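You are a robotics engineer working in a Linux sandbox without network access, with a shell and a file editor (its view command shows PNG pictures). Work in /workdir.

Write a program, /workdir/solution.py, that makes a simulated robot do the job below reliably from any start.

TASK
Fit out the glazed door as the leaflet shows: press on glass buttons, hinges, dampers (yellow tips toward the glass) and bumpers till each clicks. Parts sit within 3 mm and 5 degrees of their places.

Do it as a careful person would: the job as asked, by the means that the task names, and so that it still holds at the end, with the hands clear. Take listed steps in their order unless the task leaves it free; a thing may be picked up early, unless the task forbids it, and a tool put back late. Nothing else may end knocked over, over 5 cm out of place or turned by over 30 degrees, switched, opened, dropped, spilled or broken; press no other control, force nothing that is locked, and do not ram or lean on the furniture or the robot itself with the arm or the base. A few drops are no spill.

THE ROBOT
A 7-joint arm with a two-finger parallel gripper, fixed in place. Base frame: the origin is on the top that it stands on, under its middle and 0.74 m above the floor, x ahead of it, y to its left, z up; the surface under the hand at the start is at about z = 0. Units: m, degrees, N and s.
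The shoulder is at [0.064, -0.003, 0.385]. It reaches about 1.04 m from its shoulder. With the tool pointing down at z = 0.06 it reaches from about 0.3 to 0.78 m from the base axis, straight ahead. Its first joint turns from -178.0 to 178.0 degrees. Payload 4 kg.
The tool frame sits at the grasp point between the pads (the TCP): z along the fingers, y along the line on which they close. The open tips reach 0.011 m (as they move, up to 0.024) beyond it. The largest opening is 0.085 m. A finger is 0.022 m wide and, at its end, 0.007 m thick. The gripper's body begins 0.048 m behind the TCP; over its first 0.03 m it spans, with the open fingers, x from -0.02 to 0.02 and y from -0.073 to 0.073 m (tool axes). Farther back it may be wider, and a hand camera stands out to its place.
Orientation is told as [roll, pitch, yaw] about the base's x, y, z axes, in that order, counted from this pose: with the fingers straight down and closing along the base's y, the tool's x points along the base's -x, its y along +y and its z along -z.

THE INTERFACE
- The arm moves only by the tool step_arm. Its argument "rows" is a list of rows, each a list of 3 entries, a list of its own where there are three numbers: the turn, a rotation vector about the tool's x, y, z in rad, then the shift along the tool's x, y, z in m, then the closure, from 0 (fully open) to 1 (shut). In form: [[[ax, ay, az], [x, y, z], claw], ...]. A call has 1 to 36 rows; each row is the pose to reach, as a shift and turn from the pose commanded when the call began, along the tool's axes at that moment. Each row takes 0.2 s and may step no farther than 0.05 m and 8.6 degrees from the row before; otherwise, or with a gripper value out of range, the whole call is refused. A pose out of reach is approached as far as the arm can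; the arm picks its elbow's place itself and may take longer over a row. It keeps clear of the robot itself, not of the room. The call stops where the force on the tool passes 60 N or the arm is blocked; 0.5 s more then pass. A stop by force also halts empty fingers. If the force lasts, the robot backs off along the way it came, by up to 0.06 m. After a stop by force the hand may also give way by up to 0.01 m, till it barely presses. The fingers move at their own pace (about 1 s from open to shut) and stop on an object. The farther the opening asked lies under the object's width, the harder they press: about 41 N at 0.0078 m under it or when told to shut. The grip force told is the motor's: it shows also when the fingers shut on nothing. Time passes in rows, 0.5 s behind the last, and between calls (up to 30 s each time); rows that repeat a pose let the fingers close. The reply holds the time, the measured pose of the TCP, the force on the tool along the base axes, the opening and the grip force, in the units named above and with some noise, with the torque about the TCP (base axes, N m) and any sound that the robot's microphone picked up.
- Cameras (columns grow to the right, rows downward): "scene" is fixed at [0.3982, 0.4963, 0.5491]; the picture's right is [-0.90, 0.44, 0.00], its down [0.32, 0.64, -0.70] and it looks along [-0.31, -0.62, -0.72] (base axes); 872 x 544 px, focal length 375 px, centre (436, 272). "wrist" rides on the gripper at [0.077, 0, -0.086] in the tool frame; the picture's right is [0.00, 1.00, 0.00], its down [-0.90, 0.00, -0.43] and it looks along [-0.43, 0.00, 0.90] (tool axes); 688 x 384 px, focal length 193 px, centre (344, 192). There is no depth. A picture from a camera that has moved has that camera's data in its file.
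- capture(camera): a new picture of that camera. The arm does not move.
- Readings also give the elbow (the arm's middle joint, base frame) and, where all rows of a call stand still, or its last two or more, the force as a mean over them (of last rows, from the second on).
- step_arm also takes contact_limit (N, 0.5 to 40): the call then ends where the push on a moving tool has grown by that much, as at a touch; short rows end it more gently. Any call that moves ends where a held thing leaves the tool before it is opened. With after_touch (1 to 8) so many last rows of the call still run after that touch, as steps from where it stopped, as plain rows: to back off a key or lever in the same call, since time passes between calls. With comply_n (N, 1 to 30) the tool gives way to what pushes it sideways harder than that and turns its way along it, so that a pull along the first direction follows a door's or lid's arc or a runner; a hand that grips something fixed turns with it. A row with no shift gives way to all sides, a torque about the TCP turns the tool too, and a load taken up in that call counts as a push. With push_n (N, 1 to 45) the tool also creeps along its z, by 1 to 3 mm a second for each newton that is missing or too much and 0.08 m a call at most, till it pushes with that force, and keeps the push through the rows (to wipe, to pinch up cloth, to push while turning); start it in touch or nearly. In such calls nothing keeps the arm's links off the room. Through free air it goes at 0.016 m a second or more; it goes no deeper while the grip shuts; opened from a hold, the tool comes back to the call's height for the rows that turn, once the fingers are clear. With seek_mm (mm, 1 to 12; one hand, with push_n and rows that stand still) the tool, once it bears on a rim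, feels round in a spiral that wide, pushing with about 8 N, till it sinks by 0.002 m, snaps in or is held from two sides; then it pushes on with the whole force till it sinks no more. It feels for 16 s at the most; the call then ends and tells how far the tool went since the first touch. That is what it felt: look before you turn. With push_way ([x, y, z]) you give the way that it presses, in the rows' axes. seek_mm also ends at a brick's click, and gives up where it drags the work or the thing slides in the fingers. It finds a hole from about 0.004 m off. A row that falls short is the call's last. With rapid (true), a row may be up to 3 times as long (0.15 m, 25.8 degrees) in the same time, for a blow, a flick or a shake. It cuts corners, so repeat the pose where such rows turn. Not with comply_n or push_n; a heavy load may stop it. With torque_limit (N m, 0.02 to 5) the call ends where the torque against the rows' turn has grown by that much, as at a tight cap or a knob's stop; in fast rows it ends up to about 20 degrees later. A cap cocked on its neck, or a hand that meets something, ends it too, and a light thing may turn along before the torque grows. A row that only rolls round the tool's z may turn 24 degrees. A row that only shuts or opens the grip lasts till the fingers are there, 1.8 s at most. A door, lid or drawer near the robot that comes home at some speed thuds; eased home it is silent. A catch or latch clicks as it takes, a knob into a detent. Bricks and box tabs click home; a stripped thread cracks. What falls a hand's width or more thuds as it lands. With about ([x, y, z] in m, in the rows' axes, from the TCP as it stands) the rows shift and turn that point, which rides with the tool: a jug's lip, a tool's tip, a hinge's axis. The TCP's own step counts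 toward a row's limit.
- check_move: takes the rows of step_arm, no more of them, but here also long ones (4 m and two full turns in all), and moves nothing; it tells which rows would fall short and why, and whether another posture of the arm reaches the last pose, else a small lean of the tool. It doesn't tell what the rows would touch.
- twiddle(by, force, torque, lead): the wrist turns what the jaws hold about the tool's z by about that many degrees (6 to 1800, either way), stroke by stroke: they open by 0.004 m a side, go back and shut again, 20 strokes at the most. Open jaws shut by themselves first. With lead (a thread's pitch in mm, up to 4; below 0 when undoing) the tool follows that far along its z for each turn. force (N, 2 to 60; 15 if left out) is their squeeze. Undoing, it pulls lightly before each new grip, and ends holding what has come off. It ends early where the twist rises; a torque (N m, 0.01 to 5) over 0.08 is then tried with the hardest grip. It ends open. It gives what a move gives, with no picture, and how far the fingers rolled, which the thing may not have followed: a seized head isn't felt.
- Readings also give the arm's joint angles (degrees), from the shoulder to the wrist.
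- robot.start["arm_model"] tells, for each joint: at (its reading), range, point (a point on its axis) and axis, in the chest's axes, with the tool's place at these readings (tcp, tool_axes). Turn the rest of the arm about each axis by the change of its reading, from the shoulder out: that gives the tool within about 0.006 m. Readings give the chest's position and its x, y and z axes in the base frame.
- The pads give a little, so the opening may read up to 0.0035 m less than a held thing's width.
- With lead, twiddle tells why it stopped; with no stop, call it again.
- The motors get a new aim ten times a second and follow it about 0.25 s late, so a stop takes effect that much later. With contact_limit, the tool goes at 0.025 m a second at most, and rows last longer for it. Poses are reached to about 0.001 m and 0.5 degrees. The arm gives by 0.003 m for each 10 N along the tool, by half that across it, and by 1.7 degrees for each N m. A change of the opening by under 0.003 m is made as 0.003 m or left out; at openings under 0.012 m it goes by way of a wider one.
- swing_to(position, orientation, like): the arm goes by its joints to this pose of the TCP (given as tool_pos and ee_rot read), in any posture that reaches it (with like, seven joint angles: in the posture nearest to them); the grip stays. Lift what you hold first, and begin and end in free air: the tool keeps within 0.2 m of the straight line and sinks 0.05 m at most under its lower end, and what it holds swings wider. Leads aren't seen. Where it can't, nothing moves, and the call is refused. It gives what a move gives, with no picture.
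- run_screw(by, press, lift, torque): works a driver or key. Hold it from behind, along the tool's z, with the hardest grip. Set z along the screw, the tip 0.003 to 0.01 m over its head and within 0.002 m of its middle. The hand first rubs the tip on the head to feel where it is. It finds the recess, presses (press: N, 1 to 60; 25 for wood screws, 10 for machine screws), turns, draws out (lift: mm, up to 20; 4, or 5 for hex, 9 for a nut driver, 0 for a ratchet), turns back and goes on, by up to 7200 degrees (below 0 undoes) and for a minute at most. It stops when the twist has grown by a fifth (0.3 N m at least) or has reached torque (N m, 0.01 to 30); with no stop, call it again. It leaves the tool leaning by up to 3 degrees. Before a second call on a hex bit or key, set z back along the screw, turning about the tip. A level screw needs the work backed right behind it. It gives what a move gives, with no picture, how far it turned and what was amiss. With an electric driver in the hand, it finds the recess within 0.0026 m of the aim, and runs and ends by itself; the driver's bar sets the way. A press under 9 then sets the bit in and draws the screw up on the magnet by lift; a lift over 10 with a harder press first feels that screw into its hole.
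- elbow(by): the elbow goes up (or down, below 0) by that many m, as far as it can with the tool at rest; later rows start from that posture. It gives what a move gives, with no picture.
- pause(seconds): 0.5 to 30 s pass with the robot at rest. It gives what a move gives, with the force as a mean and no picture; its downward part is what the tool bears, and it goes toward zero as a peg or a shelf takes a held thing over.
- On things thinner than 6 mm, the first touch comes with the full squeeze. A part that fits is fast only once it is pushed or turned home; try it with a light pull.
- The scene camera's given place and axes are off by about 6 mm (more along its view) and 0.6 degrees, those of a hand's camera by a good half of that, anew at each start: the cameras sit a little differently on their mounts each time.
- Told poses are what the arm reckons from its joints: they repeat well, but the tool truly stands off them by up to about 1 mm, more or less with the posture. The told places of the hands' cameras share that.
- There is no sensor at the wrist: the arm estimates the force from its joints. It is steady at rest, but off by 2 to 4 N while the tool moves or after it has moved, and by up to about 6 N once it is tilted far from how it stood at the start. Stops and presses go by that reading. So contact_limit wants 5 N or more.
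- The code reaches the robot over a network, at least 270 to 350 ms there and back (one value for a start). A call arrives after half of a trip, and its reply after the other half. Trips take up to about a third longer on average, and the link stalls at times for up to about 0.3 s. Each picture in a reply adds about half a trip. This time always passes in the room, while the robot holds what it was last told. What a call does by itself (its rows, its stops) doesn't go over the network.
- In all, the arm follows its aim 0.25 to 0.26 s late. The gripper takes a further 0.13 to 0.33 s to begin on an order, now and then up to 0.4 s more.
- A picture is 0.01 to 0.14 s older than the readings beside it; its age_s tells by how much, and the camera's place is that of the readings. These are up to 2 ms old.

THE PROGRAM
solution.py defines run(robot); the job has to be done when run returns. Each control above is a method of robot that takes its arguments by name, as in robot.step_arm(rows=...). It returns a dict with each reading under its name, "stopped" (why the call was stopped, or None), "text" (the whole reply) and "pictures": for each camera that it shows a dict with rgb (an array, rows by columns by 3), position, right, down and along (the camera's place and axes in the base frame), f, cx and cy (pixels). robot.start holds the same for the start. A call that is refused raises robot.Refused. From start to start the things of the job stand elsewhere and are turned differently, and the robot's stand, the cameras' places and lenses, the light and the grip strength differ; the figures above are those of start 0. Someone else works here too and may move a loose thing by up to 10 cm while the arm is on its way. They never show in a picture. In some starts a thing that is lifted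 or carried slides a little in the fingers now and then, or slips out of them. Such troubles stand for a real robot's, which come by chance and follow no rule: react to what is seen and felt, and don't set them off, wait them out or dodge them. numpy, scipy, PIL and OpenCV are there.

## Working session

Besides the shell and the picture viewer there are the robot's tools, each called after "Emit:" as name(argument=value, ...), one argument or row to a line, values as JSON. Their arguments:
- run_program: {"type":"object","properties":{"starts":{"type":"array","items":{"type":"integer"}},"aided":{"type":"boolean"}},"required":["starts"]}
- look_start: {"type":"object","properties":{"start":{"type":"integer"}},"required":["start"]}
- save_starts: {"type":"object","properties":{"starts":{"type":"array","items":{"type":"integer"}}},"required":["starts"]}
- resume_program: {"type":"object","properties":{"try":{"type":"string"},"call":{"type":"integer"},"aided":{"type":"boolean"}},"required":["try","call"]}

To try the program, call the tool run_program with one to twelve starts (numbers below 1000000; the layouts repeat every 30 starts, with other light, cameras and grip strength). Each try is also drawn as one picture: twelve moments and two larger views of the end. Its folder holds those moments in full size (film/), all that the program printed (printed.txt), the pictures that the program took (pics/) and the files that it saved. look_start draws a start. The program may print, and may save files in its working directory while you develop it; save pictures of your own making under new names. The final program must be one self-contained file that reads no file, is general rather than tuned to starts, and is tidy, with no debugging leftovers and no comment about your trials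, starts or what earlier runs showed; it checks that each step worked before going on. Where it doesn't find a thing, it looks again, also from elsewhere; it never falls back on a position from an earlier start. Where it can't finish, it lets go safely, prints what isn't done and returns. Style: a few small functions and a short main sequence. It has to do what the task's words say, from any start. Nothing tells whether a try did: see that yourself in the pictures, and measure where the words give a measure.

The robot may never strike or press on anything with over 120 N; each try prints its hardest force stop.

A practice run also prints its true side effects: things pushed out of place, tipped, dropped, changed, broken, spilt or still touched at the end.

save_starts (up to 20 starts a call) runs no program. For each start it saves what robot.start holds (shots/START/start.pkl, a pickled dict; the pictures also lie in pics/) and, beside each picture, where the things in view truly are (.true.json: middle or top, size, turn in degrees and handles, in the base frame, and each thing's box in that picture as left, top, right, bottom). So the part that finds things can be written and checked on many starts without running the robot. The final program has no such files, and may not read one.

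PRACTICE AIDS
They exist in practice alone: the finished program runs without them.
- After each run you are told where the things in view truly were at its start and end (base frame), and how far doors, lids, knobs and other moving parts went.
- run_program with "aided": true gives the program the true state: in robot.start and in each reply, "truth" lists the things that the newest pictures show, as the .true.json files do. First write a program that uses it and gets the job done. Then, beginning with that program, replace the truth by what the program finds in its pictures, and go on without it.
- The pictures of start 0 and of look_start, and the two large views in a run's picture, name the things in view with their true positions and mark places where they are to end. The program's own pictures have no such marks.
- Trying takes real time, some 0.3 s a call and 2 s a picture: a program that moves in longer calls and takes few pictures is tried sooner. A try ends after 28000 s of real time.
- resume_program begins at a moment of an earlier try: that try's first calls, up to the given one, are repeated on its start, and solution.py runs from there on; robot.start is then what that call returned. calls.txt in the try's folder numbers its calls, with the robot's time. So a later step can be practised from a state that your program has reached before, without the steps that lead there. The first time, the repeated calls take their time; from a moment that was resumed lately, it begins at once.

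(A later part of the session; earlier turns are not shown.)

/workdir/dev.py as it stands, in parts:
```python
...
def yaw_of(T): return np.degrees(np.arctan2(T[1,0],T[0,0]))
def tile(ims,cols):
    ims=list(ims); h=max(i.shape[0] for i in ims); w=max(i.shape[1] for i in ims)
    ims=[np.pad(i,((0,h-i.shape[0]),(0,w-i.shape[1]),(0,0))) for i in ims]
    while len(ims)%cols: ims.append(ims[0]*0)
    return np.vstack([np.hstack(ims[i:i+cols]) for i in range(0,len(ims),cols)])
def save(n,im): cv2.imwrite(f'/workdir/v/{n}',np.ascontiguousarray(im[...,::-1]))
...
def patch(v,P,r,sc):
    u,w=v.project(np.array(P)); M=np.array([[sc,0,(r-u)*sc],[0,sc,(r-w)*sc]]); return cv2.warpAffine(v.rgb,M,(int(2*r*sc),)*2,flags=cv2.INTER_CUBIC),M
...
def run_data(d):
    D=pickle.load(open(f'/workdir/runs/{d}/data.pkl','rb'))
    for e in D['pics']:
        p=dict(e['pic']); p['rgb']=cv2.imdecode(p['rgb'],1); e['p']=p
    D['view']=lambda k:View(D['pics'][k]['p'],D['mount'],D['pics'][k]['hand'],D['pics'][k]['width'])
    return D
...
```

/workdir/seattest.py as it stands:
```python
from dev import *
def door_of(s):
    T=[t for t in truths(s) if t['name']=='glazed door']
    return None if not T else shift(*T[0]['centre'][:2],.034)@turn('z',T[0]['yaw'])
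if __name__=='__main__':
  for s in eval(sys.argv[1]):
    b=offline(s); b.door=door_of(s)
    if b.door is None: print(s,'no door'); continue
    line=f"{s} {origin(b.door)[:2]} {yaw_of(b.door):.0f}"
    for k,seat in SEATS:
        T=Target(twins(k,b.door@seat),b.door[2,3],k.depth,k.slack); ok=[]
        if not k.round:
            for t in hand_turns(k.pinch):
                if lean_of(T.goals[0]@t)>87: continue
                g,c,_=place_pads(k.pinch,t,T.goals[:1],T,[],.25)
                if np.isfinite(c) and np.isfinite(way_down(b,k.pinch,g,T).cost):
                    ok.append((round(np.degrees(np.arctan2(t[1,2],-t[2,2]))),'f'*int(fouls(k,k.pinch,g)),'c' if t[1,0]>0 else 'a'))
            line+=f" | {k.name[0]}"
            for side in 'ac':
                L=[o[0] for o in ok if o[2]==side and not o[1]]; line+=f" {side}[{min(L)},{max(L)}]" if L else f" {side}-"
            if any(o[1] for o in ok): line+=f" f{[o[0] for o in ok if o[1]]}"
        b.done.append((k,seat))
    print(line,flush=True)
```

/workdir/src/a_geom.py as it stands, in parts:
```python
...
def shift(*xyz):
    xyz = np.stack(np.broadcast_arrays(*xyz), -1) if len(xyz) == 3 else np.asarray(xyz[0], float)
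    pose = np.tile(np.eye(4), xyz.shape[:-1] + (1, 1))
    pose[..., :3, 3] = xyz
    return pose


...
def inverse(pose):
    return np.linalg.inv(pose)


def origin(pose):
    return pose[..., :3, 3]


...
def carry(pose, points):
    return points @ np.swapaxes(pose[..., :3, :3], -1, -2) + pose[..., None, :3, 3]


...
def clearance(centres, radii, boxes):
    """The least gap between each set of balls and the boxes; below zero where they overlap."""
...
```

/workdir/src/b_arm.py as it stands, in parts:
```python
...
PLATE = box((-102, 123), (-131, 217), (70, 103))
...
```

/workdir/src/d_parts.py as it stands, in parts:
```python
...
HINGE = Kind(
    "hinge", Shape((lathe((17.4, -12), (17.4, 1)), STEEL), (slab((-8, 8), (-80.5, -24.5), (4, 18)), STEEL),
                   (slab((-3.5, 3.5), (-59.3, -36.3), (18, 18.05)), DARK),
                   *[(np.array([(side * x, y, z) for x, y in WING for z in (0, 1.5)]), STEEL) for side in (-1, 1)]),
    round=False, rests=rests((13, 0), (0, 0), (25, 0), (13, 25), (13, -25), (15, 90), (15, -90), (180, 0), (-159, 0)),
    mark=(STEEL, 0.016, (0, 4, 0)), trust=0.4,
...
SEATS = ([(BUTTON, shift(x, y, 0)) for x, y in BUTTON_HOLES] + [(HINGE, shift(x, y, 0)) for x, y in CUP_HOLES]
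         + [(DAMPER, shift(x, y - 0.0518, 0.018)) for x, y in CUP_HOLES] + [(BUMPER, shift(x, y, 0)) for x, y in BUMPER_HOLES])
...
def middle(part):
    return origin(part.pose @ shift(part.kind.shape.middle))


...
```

View /workdir/runs/041_start10/pics/000_scene.png

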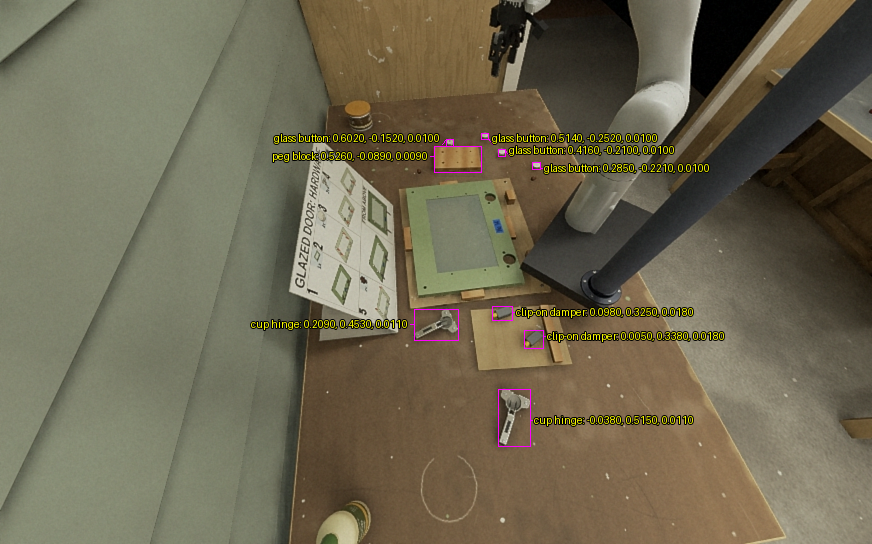

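```bash
cd /workdir && cat dev.py; cat runs/037_start10/printed.txt | tail -20; tail -40 runs/037_start10/log.txt | cut -c1-200; ls runs/037_start10/film; diff <(cat src/*.py) solution.py | tail -50
```

```text
import pickle,time,json,glob,sys,os
exec(''.join(open(f).read() for f in sorted(glob.glob('/workdir/src/[a-z]_*.py'))))
def truths(s):
    T={}
    for c in ('scene','wrist'):
        for t in json.load(open(f'shots/{s}/pics/000_{c}.true.json'))['things']: T[(t['name'],tuple(t['centre']))]=t
    return list(T.values())
def tip_of(r): return shift(r['tool_pos'])@spin(Rotation.from_euler('xyz',r['ee_rot'],degrees=True).as_rotvec())@DOWN@shift(0,0,TCP_TO_TIP)
def yaw_of(T): return np.degrees(np.arctan2(T[1,0],T[0,0]))
def tile(ims,cols):
    ims=list(ims); h=max(i.shape[0] for i in ims); w=max(i.shape[1] for i in ims)
    ims=[np.pad(i,((0,h-i.shape[0]),(0,w-i.shape[1]),(0,0))) for i in ims]
    while len(ims)%cols: ims.append(ims[0]*0)
    return np.vstack([np.hstack(ims[i:i+cols]) for i in range(0,len(ims),cols)])
def save(n,im): cv2.imwrite(f'/workdir/v/{n}',np.ascontiguousarray(im[...,::-1]))
def load(d):
    D=pickle.load(open(d+'/data.pkl','rb'))
    for e in D['log']:
        p=dict(e['pic']); p['rgb']=cv2.imdecode(p['rgb'],1); e['view']=View(p,D['mount'],e['hand'],e['width'])
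    G=[]
    for e in D['log']:
        if isinstance(e['tag'],dict):
            if G and G[-1][0] is e['tag']: G[-1][1].append(e['view'])
            else: G.append((e['tag'],[e['view']]))
    D['groups']=G; D['survey']=[e['view'] for e in D['log'] if e['tag']=='survey']; D['doorviews']=[e['view'] for e in D['log'] if e['tag']=='door']
    return D
def patch(v,P,r,sc):
    u,w=v.project(np.array(P)); M=np.array([[sc,0,(r-u)*sc],[0,sc,(r-w)*sc]]); return cv2.warpAffine(v.rgb,M,(int(2*r*sc),)*2,flags=cv2.INTER_CUBIC),M
KD={'glass button':BUTTON,'door bumper':BUMPER,'cup hinge':HINGE,'clip-on damper':DAMPER}
SH={k:v.shape for k,v in KD.items()}
np.set_printoptions(precision=3,suppress=True,linewidth=200)
def draw(v,shape,pose,r,sc,extra=None):
    c=carry(pose,shape.middle[None])[0]; im,M=patch(v,c,r,sc); pts,out,w,pa=shape.outline(v,pose)
    for p,q in zip(v.project(pts)@M[:,:2].T+M[:,2],pa): cv2.circle(im,tuple(np.round(p*16).astype(int)),14,(0,255,0) if q.any() else (255,0,255),-1,cv2.LINE_AA,4)
    if extra: cv2.putText(im,extra,(3,14),0,.45,(255,255,0),1)
    return im
def tilt_of(P): return float(angle(P[:3,2],UP))
DS=sorted(glob.glob('/workdir/runs/01[01]_*'))

def alltruth(D):
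    T={}
    for e in D['log']:
        for t in e['truth']: T[(t['name'],tuple(t['centre']))]=t
    return list(T.values())
def offline(s):
    """a Bench for layout s without a robot, with true things"""
    class R: pass
    r=R(); r.start=pickle.load(open(f'/workdir/shots/{s%30}/start.pkl','rb')); return Bench(Arm(r))
def seats_of(door):
    return {'glass button':[door@shift(x,y,0) for x,y in BUTTON_HOLES],'hinge':[door@shift(x,y,0) for x,y in CUP_HOLES],'damper':[door@shift(x,y-.0478,.018) for x,y in CUP_HOLES],'bumper':[door@shift(x,y,0) for x,y in BUMPER_HOLES]}
def run_data(d):
    D=pickle.load(open(f'/workdir/runs/{d}/data.pkl','rb'))
    for e in D['pics']:
        p=dict(e['pic']); p['rgb']=cv2.imdecode(p['rgb'],1); e['p']=p
    D['view']=lambda k:View(D['pics'][k]['p'],D['mount'],D['pics'][k]['hand'],D['pics'][k]['width'])
    return D
KN={k.name:k for k in KD.values()}
def draw_boxes(v,boxes,sc=2,col=(0,255,255)):
    im=cv2.resize(v.rgb,None,fx=sc,fy=sc,interpolation=cv2.INTER_CUBIC)
    for pose,half in boxes:
        if half.max()>.5: continue
        C=np.array(list(product((-1,1),repeat=3)))
        for a in range(8):
            for b in range(a):
                if (C[a]!=C[b]).sum()==1:
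                    P=carry(pose,np.linspace(C[a],C[b],60)*half); P=P[((P-origin(v.pose))@v.pose[:3,2])>.02]
                    for p in (v.project(P)+.5)*sc-.5: cv2.circle(im,tuple(np.round(np.clip(p,-9999,9999)*16).astype(int)),10,col,-1,cv2.LINE_AA,4)
    return im
Trying again with a glass button: test drop.
Trying again with a glass button: test drop.
Trying again with a glass button: test drop.
Trying again with a glass button: test drop.
Trying again with a glass button: the glass button is no longer where it was.
Trying again with a hinge: test drop.
Trying again with a hinge: test drop.
Trying again with a damper: test drop.
Trying again with a damper: test drop.
Trying again with a bumper: test drop.
Trying again with a bumper: test drop.
fitted 8 clicks 8 pops 0 real 2826
[4015 c2006 r2598]   lowered [ -33.1 -115.2    6.6    0.4   -0.1   79.3] None
[4040 c2020 r2612] seen bumper [ 0.488 -0.403  0.007] tilt 71 score 0.69 err [-0.7 -0.3  0.5] true tilt 71 yaw -155.0
[4040 c2020 r2615]   plan seat 4.1 room 0.004 0.45 leans 6 65 grip [-0.  -7.4  7. ]
[4076 c2037 r2639]   held w 0.0133 top 0.08 err [-0.4 -0.1 -0.6] true tilt 0 yaw -28.0 my tilt 0
[4085 c2042 r2645]   lowered [-0.2  0.1  3.5 -0.   0.3  0.1] None
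[4087 c2043 r2647]   push 22  F 22.2 w 0.0136   [-0.8  0.4  2.7 -0.9  0.4  0.3]
[4088 c2044 r2649]   open 8  F 10.9 w 0.0248   0.1
[4119 c2057 r2663]   door moved [-0.   0.1 -0. ] [([-0.3, -0.7], 0.03)]
[4131 c2064 r2670]   inspect 0.87 [ 0.6  0.5  1.4  0.1  0.1 -0. ] err [-0.2  0.1 -1.4] true tilt 0 yaw -27.0
[4142 c2071 r2675]   lowered  None
[4144 c2072 r2676]   push 22  F 29.0 w 0.0  snap -2.0
[4147 c2074 r2679]   press True
[4153 c2078 r2683]   door moved [ 0.1  0.1 -0. ] [([-0.1, -0.7], -0.01)]
[4153 c2078 r2683] DONE bumper
[4169 c2088 r2689] seen bumper [0.596 0.039 0.007] tilt 90 score 0.66 err [-0.2 -0.4 -0.1] true tilt 90 yaw -23.0
[4169 c2088 r2691]   plan seat inf room 0.004 0.45
[4169 c2088 r2692]   plan seat inf room 0.0015 0.45
[4169 c2088 r2697]   plan table tilt 0 w 0.014 4.5 room 0.0015 0.45 leans 50 40 grip [-0.  -2.2 -6. ]
[4210 c2104 r2714]   TEST DROP at [ 0.587 -0.031  0.069]
[4214 c2106 r2716]   ! deliver test drop
[4232 c2118 r2727] seen bumper [ 0.581 -0.037  0.027] tilt 134 score 0.13 err [-12.5 -46.4  20.5] true tilt 90 yaw -177.0
[4242 c2124 r2732]   scan 2
[4252 c2131 r2738] seen bumper [0.593 0.008 0.007] tilt 90 score 0.56 err [-0.3 -0.6 -0.1] true tilt 90 yaw -177.0
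[4252 c2131 r2740]   plan seat inf room 0.004 0.45
[4252 c2131 r2741]   plan seat inf room 0.0015 0.45
[4252 c2131 r2745]   plan table tilt 0 w 0.014 4.0 room 0.0015 0.45 leans 50 40 grip [ 0.   2.2 -6. ]
[4305 c2155 r2774]   lowered [ 33.6 115.8   5.5   0.2  -0.2  99.8] None
[4326 c2168 r2783] seen bumper [ 0.649 -0.227  0.009] tilt 0 score 0.8 err [-1.1 -0.1 -0.1] true tilt 0 yaw 161.0
[4326 c2168 r2783]   plan seat 0.8 room 0.004 0.45 leans 0 0 grip [ 0.  0. -3.]
[4352 c2183 r2794]   held w 0.0133 top 0.09 err [-0.9  0.8 -0.6] true tilt 1 yaw 176.0 my tilt 0
[4361 c2188 r2797]   lowered [-0.1  0.2  3.5  0.  -0.  -0.1] None
[4363 c2189 r2799]   push 22  F 21.1 w 0.0136   [-0.  -0.2  2.5  0.  -0.  -0.1]
[4364 c2190 r2800]   open 8  F 10.3 w 0.0248   -0.4
[4379 c2196 r2807]   door moved [ 0.  -0.2  0. ] [([-0.2, -0.8], 0.01)]
[4391 c2203 r2813]   inspect 0.89 [-0.2  0.6  1.4 -0.7  0.   0. ] err [-0.6 -0.8 -1.4] true tilt 0 yaw 178.0
[4400 c2208 r2816]   lowered  None
[4402 c2209 r2818]   push 22  F 21.6 w 0.0  snap -2.7
[4405 c2211 r2821]   press True
[4412 c2215 r2826]   door moved [-0.2  0.2 -0. ] [([-0.2, -0.5], -0.0)]
[4412 c2215 r2826] DONE bumper
00_0s.png
01_74s.png
02_162s.png
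03_384s.png
04_727s.png
05_996s.png
06_1573s.png
07_2161s.png
08_2815s.png
09_3285s.png
10_3841s.png
11_4413s.png
>     return c
> Arm.route=_rt
> _init=Bench.__init__
> def _binit(s,arm): _init(s,arm); _S['arm']=arm; _S['bench']=s
> Bench.__init__=_binit
> _run=run
> def run(robot):
>     _S['calls']=0
>     try: _run(_Spy(robot))
>     finally:
>         b=_S['bench']; pickle.dump(dict(pics=_S['pics'],ev=_S['ev'],door=b.door,mount=b.mount,leaflet=b.leaflet),open('data.pkl','wb')); print('fitted',len(b.done),'clicks',b.arm.clicks,'pops',b.arm.pops,'real',round(time.time()-_T0))
> 
> _SKIP=[]
> _MAXSV=1
> _DROP=dict()
> 
> _ST={'door': [[0.7070753564166566, 0.7071382045599145, -2.008006661841528e-07, 0.32478270250520763], [-0.707138204559933, 0.7070753564166653, -2.347143624946414e-08, 0.18346789850651615], [1.2538365332297498e-07, 1.585898967116005e-07, 0.9999999999999811, 0.0335533057938857], [0.0, 0.0, 0.0, 1.0]], 'mount': [0.0009217302940404953, 0.003543757929506728, 0.00013085472150864755, -0.0004920523380645469, -0.001030681846964982, 0.0032076101863448008], 'leaflet': [[0.9998476951563913, 0.01745240643728351, 0.0, 0.0], [-0.01745240643728351, 0.9998476951563913, 0.0, 0.194], [0.0, 0.0, 1.0, -0.034], [0.0, 0.0, 0.0, 1.0]], 'boards': [([[0.629546088423013, 0.7769631410506445, 1.8095023611117446e-09, 0.5256985454080171], [-0.7769631410506447, 0.6295460884230129, -4.307966181222642e-09, -0.08893952128528347], [-4.4862960691328006e-09, 1.3061466202193945e-09, 0.9999999999999994, 0.008562876465336652], [0.0, 0.0, 0.0, 1.0]], [0.056, 0.081, 0.009000000000000001]), ([[0.6565724624629096, 0.7542629525141558, -1.4188362046376904e-07, 0.03339135386458632], [-0.754262952514161, 0.6565724624629182, 2.2464975001383858e-08, 0.3433838070938295], [1.1010137644375138e-07, 9.226767452857471e-08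, 0.9999999999999895, 0.003559687726336156], [0.0, 0.0, 0.0, 1.0]], [0.076, 0.111, 0.004]), ([[0.6565724624629096, 0.7542629525141558, -1.4188362046376904e-07, -0.023178369276578813], [-0.754262952514161, 0.6565724624629182, 2.2464975001383858e-08, 0.2941408726786903], [1.1010137644375138e-07, 9.226767452857471e-08, 0.9999999999999895, 0.01555968080626044], [0.0, 0.0, 0.0, 1.0]], [0.07100000000000001, 0.011000000000000003, 0.008])], 'loose': [('hinge', [[-0.9702357080516925, 0.23600018286519178, -0.05428245120687412, -0.030530311567396405], [-0.24215337490534677, -0.943565841249037, 0.2259319504849802, 0.4840896720937157], [0.0021009148914708205, 0.2323519247081742, 0.9726295128367357, 0.01557528375918685], [0.0, 0.0, 0.0, 1.0]], 1.0), ('damper', [[0.9578837307270615, 0.28715626543205586, -0.0001939884549666316, 0.0026761299195868543], [-0.28715624714274335, 0.9578837487151702, 0.0001169370265734559, 0.3329532348796598], [0.00021939758829246406, -5.630707855707418e-05, 0.9999999743471052, 0.014948779580196464], [0.0, 0.0, 0.0, 1.0]], 0.7167880895348296), ('damper', [[0.8390598449378501, 0.5440391096614939, -0.00015418041136678218, 0.09451569205534527], [-0.5440390553694778, 0.8390598437503027, 0.00029127032633014346, 0.3200732654001509], [0.000287829040878234, -0.00016051306948910575, 0.9999999456949973, 0.014978200587906366], [0.0, 0.0, 0.0, 1.0]], 0.6146456641876508), ('bumper', [[-0.8355453918138698, 8.04397565040216e-06, 0.5494214212732349, 0.2627665007857019], [0.5494214213210133, 1.8591609415727858e-05, 0.8355453916143334, -0.1671262906222667], [-3.493521683994624e-06, 0.9999999997948232, -1.995366610863033e-05, 0.006999753465519426], [0.0, 0.0, 0.0, 1.0]], 0.669120620194543), ('bumper', [[-0.42771567559741436, -0.0001724530226664901, -0.9039133095093813, 0.5955982293128358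], [-0.9039133257208737, 5.859497501812492e-05, 0.4277156720893666, 0.03863331640006292], [-2.0796082704387737e-05, 0.9999999834132918, -0.00018094457457557518, 0.006994357283135918], [0.0, 0.0, 0.0, 1.0]], 0.5768484232819964)]}
> def _run(robot):
>     b=Bench(Arm(robot)); A=np.array; K={k.name:k for k,_ in SEATS}
>     b.door,b.mount,b.leaflet=A(_ST['door']),A(_ST['mount']),A(_ST['leaflet']); b.boards=[(A(p),A(h)) for p,h in _ST['boards']]
>     b.loose=[Part(K[k],A(p),s) for k,p,s in _ST['loose']]; b.done=SEATS[:5]; b.arm.clicks=5
>     b.lookout=b.plan_look(origin(b.door),[(0.02,0,0.15)],-b.door[:3,1]); b.arm.closure=0.1
>     b.skew=inverse(find_board(b.pictures(b.lookout),DOOR,b.door))@b.door
>     try:
>         for kind,seat in SEATS[5:6]: install(b,kind,seat)
>     except Trouble as e: print('stopped',e)
> def rows_to(arm,poses,claw):
>     t=shift(0,0,-TCP_TO_TIP); R=[]
>     for P in poses:
>         d=inverse(arm.pose@t)@P@t; R.append([Rotation.from_matrix(d[:3,:3]).as_rotvec().tolist(),origin(d).tolist(),claw])
>     return R
> def install(b,kind,seat):
>     arm=b.arm; S=b.door@SEATS[7][1]
>     H=lambda lean,y,z,flip=90:S@shift(0,y*MM,z*MM)@turn('x',lean)@turn('z',flip)@DOWN
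>     way=arm.choose(np.array([[H(-45,50,40,f)] for f in (90,270)]),np.zeros(2),.021,b.boxes()); arm.grip(.021); arm.travel(way,b.boxes())
>     flip=90 if angle(way.poses[0][:3,0],H(-45,50,40)[:3,0])<10 else 270
>     print('flip',flip,way.poses[0][:3,0])
>     import re
>     out=[]
>     for op,f in ((.021,flip),(.0094,flip),(.032,flip),(0,flip)):
>       arm.grip(op)
>       for lean in (-20,-35,-50,-65):
>         arm.move(H(lean,50,25,f)); line=f'op {arm.width} lean {lean}:'
>         for z in (-6,0,6,12,18,24):
>             Y=list(range(40,-31,-2)); r=arm.robot.check_move(rows=rows_to(arm,[H(lean,y,z,f) for y in Y],arm.closure))
>             m=re.search(r'\(row (\d+):',r['text']); y=Y[int(m[1])-2] if m else Y[-1]
>             C,R=hand_balls(op); g=[clearance(carry(H(lean,v,z,f),C),R,[PLATE]) for v in Y]; mine=min([v for v,q in zip(Y,np.minimum.accumulate(g)) if q>0],default=99)
>             line+=f' z{z}: {y} ({mine})'; out.append((op,H(lean,y,z,f),H(lean,y-2,z,f),bool(m)))
>         print(line)
>     pickle.dump(out,open('limits.pkl','wb'))
```

```bash
cd /workdir && export OMP_NUM_THREADS=1; cat > t.py <<'E'
from seattest import *
for s in range(30):
    d=door_of(s)
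    if d is None: print(s,None); continue
    r=inverse(d)
    ends=[origin(d@seat@shift(sx*.0105,-.019,0)) for k,seat in SEATS[6:8] for sx in(-1,1)]
    print(s,origin(d)[:2],round(yaw_of(d),1),'robot in door',origin(r)[:2],'damper rear gap to plate',np.round(min(clearance((e*(1,1,0)+(0,0,.08))[None],0,[PLATE]) for e in ends)*1e3))
E
python t.py; ls runs/040_start10 runs/039_start10; cat runs/040_start10/printed.txt; grep -h -A4 "held w" runs/0{27,33}*/log.txt | grep -B3 -A3 "w 0.02[01]" | grep -c "push 14 2.5"; grep -h -A5 "held w 0.02[01]" runs/0{27,33,37}*/log.txt | cut -c1-130 | head -70
```

```text
0 [0.396 0.113] -45.0 robot in door [-0.2  -0.36] damper rear gap to plate 51.0
1 [ 0.36 -0.1 ] -90.0 robot in door [-0.1  -0.36] damper rear gap to plate 49.0
2 [0.361 0.149] -45.0 robot in door [-0.15  -0.361] damper rear gap to plate 16.0
3 [ 0.36 -0.25] -90.0 robot in door [-0.25 -0.36] damper rear gap to plate 49.0
4 [ 0.36 -0.1 ] -90.0 robot in door [-0.1  -0.36] damper rear gap to plate 49.0
5 [0.36 0.2 ] -90.0 robot in door [ 0.2  -0.36] damper rear gap to plate 49.0
6 [0.396 0.113] -45.0 robot in door [-0.2  -0.36] damper rear gap to plate 51.0
7 [0.36 0.  ] -90.0 robot in door [-0.   -0.36] damper rear gap to plate 49.0
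8 [0.396 0.113] -45.0 robot in door [-0.2  -0.36] damper rear gap to plate 51.0
9 [ 0.36 -0.1 ] -90.0 robot in door [-0.1  -0.36] damper rear gap to plate 49.0
10 None
11 [0.467 0.043] -45.0 robot in door [-0.3   -0.361] damper rear gap to plate 122.0
12 [ 0.36 -0.15] -90.0 robot in door [-0.15 -0.36] damper rear gap to plate 49.0
13 [0.36 0.  ] -90.0 robot in door [-0.   -0.36] damper rear gap to plate 49.0
14 [ 0.36 -0.15] -90.0 robot in door [-0.15 -0.36] damper rear gap to plate 49.0
15 [ 0.31 -0.2 ] -90.0 robot in door [-0.2  -0.31] damper rear gap to plate -1.0
16 [ 0.36 -0.1 ] -90.0 robot in door [-0.1  -0.36] damper rear gap to plate 49.0
17 [0.325 0.184] -45.0 robot in door [-0.1  -0.36] damper rear gap to plate -10.0
18 [ 0.36 -0.1 ] -90.0 robot in door [-0.1  -0.36] damper rear gap to plate 49.0
19 [ 0.36 -0.1 ] -90.0 robot in door [-0.1  -0.36] damper rear gap to plate 49.0
20 None
21 [0.36 0.1 ] -90.0 robot in door [ 0.1  -0.36] damper rear gap to plate 49.0
22 [ 0.36 -0.1 ] -90.0 robot in door [-0.1  -0.36] damper rear gap to plate 49.0
23 [0.361 0.148] -45.0 robot in door [-0.151 -0.36 ] damper rear gap to plate 16.0
24 [ 0.36 -0.25] -90.0 robot in door [-0.25 -0.36] damper rear gap to plate 49.0
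25 [ 0.36 -0.1 ] -90.0 robot in door [-0.1  -0.36] damper rear gap to plate 49.0
26 [0.36 0.1 ] -90.0 robot in door [ 0.1  -0.36] damper rear gap to plate 49.0
27 [ 0.36 -0.1 ] -90.0 robot in door [-0.1  -0.36] damper rear gap to plate 49.0
28 [ 0.31 -0.25] -90.0 robot in door [-0.25 -0.31] damper rear gap to plate -1.0
29 None
runs/039_start10:
calls.txt
data.pkl
film
film.png
log.txt
pics
printed.txt
solution.py

runs/040_start10:
calls.txt
data.pkl
film
film.png
limits.pkl
log.txt
pics
printed.txt
solution.py
flip 270 [ 0.5    0.5   -0.707]
op 0.0206 lean -20: z-6: 32 (34) z0: 32 (30) z6: 24 (30) z12: 22 (32) z18: 22 (32) z24: 22 (32)
op 0.0206 lean -35: z-6: 18 (20) z0: 18 (22) z6: 18 (28) z12: 20 (28) z18: 20 (28) z24: 20 (28)
op 0.0206 lean -50: z-6: 8 (10) z0: 10 (18) z6: 16 (26) z12: 18 (26) z18: 18 (26) z24: 18 (26)
op 0.0206 lean -65: z-6: 0 (-2) z0: 4 (4) z6: 16 (22) z12: 16 (22) z18: 16 (22) z24: 16 (22)
op 0.0095 lean -20: z-6: 30 (28) z0: 26 (24) z6: 20 (24) z12: 18 (26) z18: 18 (26) z24: 18 (26)
op 0.0095 lean -35: z-6: 14 (14) z0: 14 (16) z6: 14 (22) z12: 16 (22) z18: 16 (22) z24: 16 (22)
op 0.0095 lean -50: z-6: 2 (4) z0: 4 (12) z6: 12 (20) z12: 12 (20) z18: 12 (20) z24: 12 (20)
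op 0.0095 lean -65: z-6: -8 (-8) z0: -2 (-2) z6: 10 (16) z12: 10 (16) z18: 10 (16) z24: 10 (16)
op 0.0315 lean -20: z-6: 36 (40) z0: 36 (36) z6: 28 (34) z12: 28 (36) z18: 28 (36) z24: 28 (36)
op 0.0315 lean -35: z-6: 24 (26) z0: 24 (28) z6: 24 (34) z12: 26 (34) z18: 26 (34) z24: 26 (34)
op 0.0315 lean -50: z-6: 12 (16) z0: 16 (24) z6: 22 (30) z12: 24 (30) z18: 22 (30) z24: 24 (30)
op 0.0315 lean -65: z-6: 2 (4) z0: 8 (10) z6: 20 (28) z12: 20 (28) z18: 20 (28) z24: 20 (28)
op 0.0 lean -20: z-6: 22 (24) z0: 20 (20) z6: 14 (18) z12: 10 (20) z18: 10 (20) z24: 10 (20)
op 0.0 lean -35: z-6: 10 (10) z0: 8 (12) z6: 8 (18) z12: 10 (18) z18: 8 (18) z24: 8 (18)
op 0.0 lean -50: z-6: -4 (4) z0: -4 (8) z6: 4 (14) z12: 6 (14) z18: 6 (14) z24: 6 (14)
op 0.0 lean -65: z-6: -14 (-8) z0: -8 (-6) z6: 4 (12) z12: 4 (12) z18: 4 (12) z24: 4 (12)
fitted 5 clicks 5 pops 0 real 56
0
```

```bash
cd /workdir && export OMP_NUM_THREADS=1; for f in runs/027*/log.txt runs/033*/log.txt runs/037*/log.txt; do echo $f; awk '/seen damper|seen hinge/{on=1} /seen bumper|seen glass/{on=0} on && /held w|lowered|push|plan seat [0-9]/' $f | cut -c1-120 | sed 's/\[[0-9]* c[0-9]* r[0-9]*\]//' | head -14; done | head -120
```

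```text
runs/027_start0/log.txt
   plan seat 2.3 room 0.005 leans 14 15 grip [  0.  -36.4   3.9]
   held w 0.016 top 0.097 err [-1.1 -0.6 -1. ] true tilt 0 yaw -45.0 my tilt 0
   lowered [ 0.6 -0.4  9.5  0.   0.2 -0.1] stopped in row 6: the force on
   push 14  F 6.8 w 0.016   [ 0.8 -1.9  1.7 -0.8  0.1 -0.1]
   push 22  F 20.8 w 0.016   [ 0.7 -1.  -0.3 -0.8  0.1 -0.1]
   push 32  F 31.1 w 0.016   [ 0.9 -0.8 -0.4 -0.6  0.1 -0.1]
   lowered  None
   push 22  F 23.6 w 0.0356  snap 0.0346
   plan seat 3.1 room 0.005 leans 11 25 grip [ -0.  -39.2   5.9]
   held w 0.016 top 0.097 err [2.3 1.8 6.7] true tilt 3 yaw -45.0 my tilt 0
   lowered [ 0.3  0.1  9.6 -0.1 -0.2 -0. ] stopped in row 5: the force on
   push 14  F 12.5 w 0.016   [ 0.4  0.1  8.9 -0.5  0.  -0.1]
   push 22  F 20.4 w 0.016   [ 0.2  0.4  7.7 -0.5  0.  -0.3]
   push 32  F 32.9 w 0.016   [ 0.1  0.5  7.3 -0.4  0.  -0.3]
runs/027_start1/log.txt
   plan seat 1.5 room 0.005 leans 7 20 grip [  0.  -38.2   4.9]
   held w 0.016 top 0.098 err [-0.2  0.4  0.7] true tilt 0 yaw -90.0 my tilt 0
   lowered [ 0.7  0.1  2.3  0.1 -0.  -0.3] stopped in row 10: the force o
   push 22  F 20.4 w 0.016   [ 0.7  0.1  1.5  0.4 -0.1 -0.3]
   push 32  F 33.8 w 0.016  snap [ 1.  -0.1  0.5 -0.3 -0.1 -0.3]
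   plan seat 2.3 room 0.005 leans 12 25 grip [ -0.  -39.2   5.9]
   held w 0.016 top 0.097 err [ 0.8 -0.4  0.9] true tilt 0 yaw -90.0 my tilt 0
   lowered [ 0.5  0.5 11.1 -0.2 -0.3  0.1] stopped in row 5: the force on
   push 14  F 7.0 w 0.016   [ 0.9  0.5  2.5 -0.1 -0.3  0.1]
   push 22  F 20.0 w 0.016   [ 0.7  0.1  1.8  0.1 -0.2  0.1]
   push 32  F 34.6 w 0.016  snap [ 1.2  0.1  1.  -0.6 -0.3  0. ]
   plan seat 2.8 room 0.005 leans 25 25 grip [ 0.  -2.5  0.6]
   held w 0.0224 top 0.105 err [-1.1 -0.1 -0.4] true tilt 1 yaw -90.0 my tilt 0
   lowered [ 0.2  0.2  0.7 -0.1 -0.   0.2] None
runs/027_start5/log.txt
   lowered [ 31.3 -31.1   0.4  -0.1  -0.1 -89.6] None
   plan seat 1.3 room 0.005 leans 10 25 grip [ -0.  -39.2   5.9]
   held w 0.0161 top 0.097 err [ 1.1 -0.3 -2. ] true tilt 2 yaw -89.0 my tilt 0
   lowered [ 0.7  0.1  1.6 -0.  -0.2  0. ] None
   push 22  F 22.9 w 0.0161   [ 0.6 -0.7 -1.9 -0.6 -0.2  0.1]
   push 32  F 29.5 w 0.0161   [ 0.5 -1.  -4.1 -1.  -0.2  0.1]
   lowered  None
   push 22  F 21.0 w 0.04  snap 0.0375
   plan seat 0.9 room 0.005 leans 1 0 grip [  0. -36.   3.]
   held w 0.0161 top 0.098 err [-0.1  0.5 -0.7] true tilt 1 yaw -90.0 my tilt 0
   lowered [-0.3  0.1 11.3  0.1 -0.1  0. ] stopped in row 6: the force on
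   push 14  F 6.2 w 0.0161   [-0.6 -1.3  4.9  0.4 -0.1  0. ]
   push 22  F 20.1 w 0.0161   [-0.3 -0.4 -0.5 -0.3 -0.   0. ]
   push 32  F 29.2 w 0.0161   [-0.4  0.1 -2.5  0.1  0.1 -0.1]
runs/027_start6/log.txt
   plan seat 1.5 room 0.005 leans 3 10 grip [  0.  -37.4   3.1]
   held w 0.0158 top 0.098 err [0.3 0.1 0.3] true tilt 0 yaw -45.0 my tilt 0
   lowered [-0.1 -0.1  9.5  0.1  0.3  0.1] stopped in row 6: the force on
   push 22  F 20.2 w 0.0158  snap [ 0.3  0.   0.3 -0.   0.3  0.1]
   plan seat 2.7 room 0.005 leans 8 25 grip [ -0.  -39.2   5.9]
   held w 0.0158 top 0.097 err [-0.4 -0.1 -0.8] true tilt 1 yaw -45.0 my tilt 0
   lowered [ 0.1 -0.2  9.6 -0.3 -0.1  0. ] stopped in row 6: the force on
   push 14  F 13.4 w 0.0158   [ 0.2 -0.5  1.  -0.  -0.1 -0.1]
   push 22  F 20.7 w 0.0158   [ 0.3 -0.6 -0.  -0.2 -0.2 -0.2]
   push 32  F 28.4 w 0.0158  snap [ 0.1 -0.8 -0.9 -0.8 -0.2 -0.1]
   plan seat 1.9 room 0.005 leans 10 10 grip [-0.  -1.8  0.2]
   held w 0.0224 top 0.108 err [-1.5 -0.7 -0.6] true tilt 1 yaw -45.0 my tilt 0
   lowered [ 0.4  0.1  0.4 -0.4 -0.3  0. ] None
   push 22  F 21.7 w 0.0224  snap [ 0.4  1.  -1.  -0.2 -0.3 -0.1]
runs/033_start2/log.txt
   plan seat 2.1 room 0.005 leans 14 15 grip [  0.  -36.4   3.9]
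   held w 0.016 top 0.098 err [ 0.2 -1.   1.1] true tilt 1 yaw -45.0 my tilt 0
   lowered [-0.4  0.   3.   0.5 -0.3  0.1] stopped in row 10: the force o
   push 22  F 22.2 w 0.016  snap [-0.1 -0.3  1.2  0.2 -0.3  0.1]
   plan seat 2.0 room 0.005 leans 17 25 grip [ -0.  -39.2   5.9]
   held w 0.016 top 0.097 err [ 0.7 -0.7 -0.4] true tilt 1 yaw -45.0 my tilt 0
   lowered [-0.1  0.1  2.   0.6  0.3 -0. ] stopped in row 10: the force o
   push 22  F 20.2 w 0.016   [-0.2 -0.2 -0.1  0.6  0.2  0. ]
   push 32  F 35.0 w 0.016  snap [-0.  -0.4 -1.  -0.1  0.2 -0.1]
   plan seat 1.6 room 0.005 leans 10 10 grip [ 0.  -1.   0.1]
   held w 0.0224 top 0.108 err [ 0.4  0.3 -0.7] true tilt 0 yaw -45.0 my tilt 0
   lowered [-0.6  1.4  0.5  0.5  0.2 -0.2] stopped in row 8: the force on
   push 22  F 21.4 w 0.0224  snap [-0.3  1.4 -1.   0.2 -0.  -0.3]
   plan seat 2.2 room 0.005 leans 25 25 grip [ 0.  -3.2 -0.8]
runs/033_start3/log.txt
   plan seat 2.8 room 0.005 leans 10 10 grip [  0.  -37.4   3.1]
   held w 0.016 top 0.098 err [-0.   0.5  0.4] true tilt 1 yaw -90.0 my tilt 0
   lowered [-0.   0.   2.2  0.4 -0.2  0.1] stopped in row 10: the force o
   push 22  F 22.4 w 0.016   [ 0.  -0.2  0.9  0.6 -0.1  0.1]
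   push 32  F 30.2 w 0.016  snap [-0.  -0.2 -0.3  0.1 -0.1  0.2]
   plan seat 2.3 room 0.005 leans 25 25 grip [  0.  -37.6   5.7]
   held w 0.016 top 0.097 err [ 0.7 -0.   0.2] true tilt 1 yaw -90.0 my tilt 0
   lowered [ 0.2  0.8  1.7  0.3 -0.2  0. ] stopped in row 10: the force o
   push 22  F 21.4 w 0.016   [-0.1  0.3  0.9  0.3 -0.2 -0.1]
   push 32  F 33.7 w 0.016  snap [-0.4  0.2  0.  -0.2 -0.2 -0.1]
   plan seat 3.1 room 0.005 leans 20 20 grip [ 0.   2.4 -0.6]
   held w 0.0225 top 0.105 err [ 0.3  0.6 -0.5] true tilt 0 yaw -90.0 my tilt 0
   lowered [-0.7  0.8  0.6  0.1  0.4  0.1] None
   push 22  F 20.9 w 0.0225  snap [-0.6  1.3 -0.6  0.2  0.1  0.2]
runs/033_start4/log.txt
   plan seat 2.5 room 0.005 leans 19 20 grip [  0.  -37.3   5.1]
   plan seat 1.7 room 0.005 leans 15 15 grip [  0.  -37.    4.5]
   held w 0.0159 top 0.098 err [ 1.2  0.1 -0.6] true tilt 1 yaw -90.0 my tilt 0
   lowered [-0.1 -0.3  1.9  0.3  0.2 -0. ] stopped in row 10: the force o
   push 22  F 21.2 w 0.0159   [ 0.1 -0.4  0.9  0.3  0.1 -0.1]
   push 32  F 29.8 w 0.0159  snap [ 0.3 -0.3 -0.6 -0.1  0.1 -0.1]
runs/033_start7/log.txt
   plan seat 2.4 room 0.005 leans 25 25 grip [  0.  -37.6   5.7]
   held w 0.0161 top 0.097 err [-0.7 -0.2 -0.3] true tilt 1 yaw -90.0 my tilt 0
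   lowered [-0.4  0.2  2.2  0.4  0.3 -0. ] stopped in row 10: the force o
   push 22  F 22.1 w 0.0161  snap [-0.3 -0.3  0.3 -0.   0.2 -0.1]
   plan seat 1.9 room 0.005 leans 12 25 grip [ -0.  -39.2   5.9]
   held w 0.0161 top 0.097 err [-0.9 -0.3 -0.8] true tilt 1 yaw -90.0 my tilt 0
   lowered [-0.5 -0.   9.4  0.1  0.2  0.1] stopped in row 6: the force on
   push 22  F 21.9 w 0.0161  snap [-0.4 -0.5 -0.4 -0.6  0.4  0.1]
   plan seat 2.7 room 0.005 leans 30 30 grip [ 0.  -3.2  0.4]
   held w 0.0224 top 0.103 err [ 0.6  0.  -1.8] true tilt 1 yaw -90.0 my tilt 0
   lowered [-0.3  0.2 -0.2 -0.1 -0.2  0.2] None
   push 22  F 23.8 w 0.0224   [-0.4  0.1 -1.6 -0.2 -0.2  0.2]
   push 32  F 32.1 w 0.0224   [-0.4  0.1 -1.7 -0.2 -0.2  0.2]
   lowered [-0.5  3.2  0.1 -0.2  0.5 -0.3] None
runs/033_start8/log.txt
   plan seat 1.4 room 0.005 leans 2 15 grip [  0.  -37.8   4.2]
   held w 0.0159 top 0.099 err [1.2 0.9 0.6] true tilt 1 yaw -45.0 my tilt 0
   lowered [-1.  -0.3 12.   0.1  0.   0.3] stopped in row 5: the force on
   push 14  F 13.8 w 0.0159   [-1.  -0.3 12.1  0.3  0.   0.3]
   push 14 2.5 F 2.2 w 0.0159  it sank and bears again, or  [-0.3  0.6  3.7  0.4 -1.7  0.7]
   push 22  F 20.1 w 0.0159   [-0.4  0.5  3.5  0.3 -1.8  0.6]
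   push 32  F 27.3 w 0.0159  snap [-0.4  1.3 -1.3  0.1 -1.5  0.7]
```

```bash
cd /workdir && export OMP_NUM_THREADS=1; cat > t.py <<'E'
from dev import *
D=run_data('037_start10')
E=[e for e in D['ev'] if e['what']=='seen' and e['kind']=='hinge']
ims=[]
for e in E[:4]:
    for k in e['pics']:
        v=D['view'](k); im,M=patch(v,carry(e['pose'],HINGE.shape.middle[None])[0],70,2.4); ims.append(im)
save('a.png',tile(ims,4))
E
python t.py
```

```text
(no output)
```

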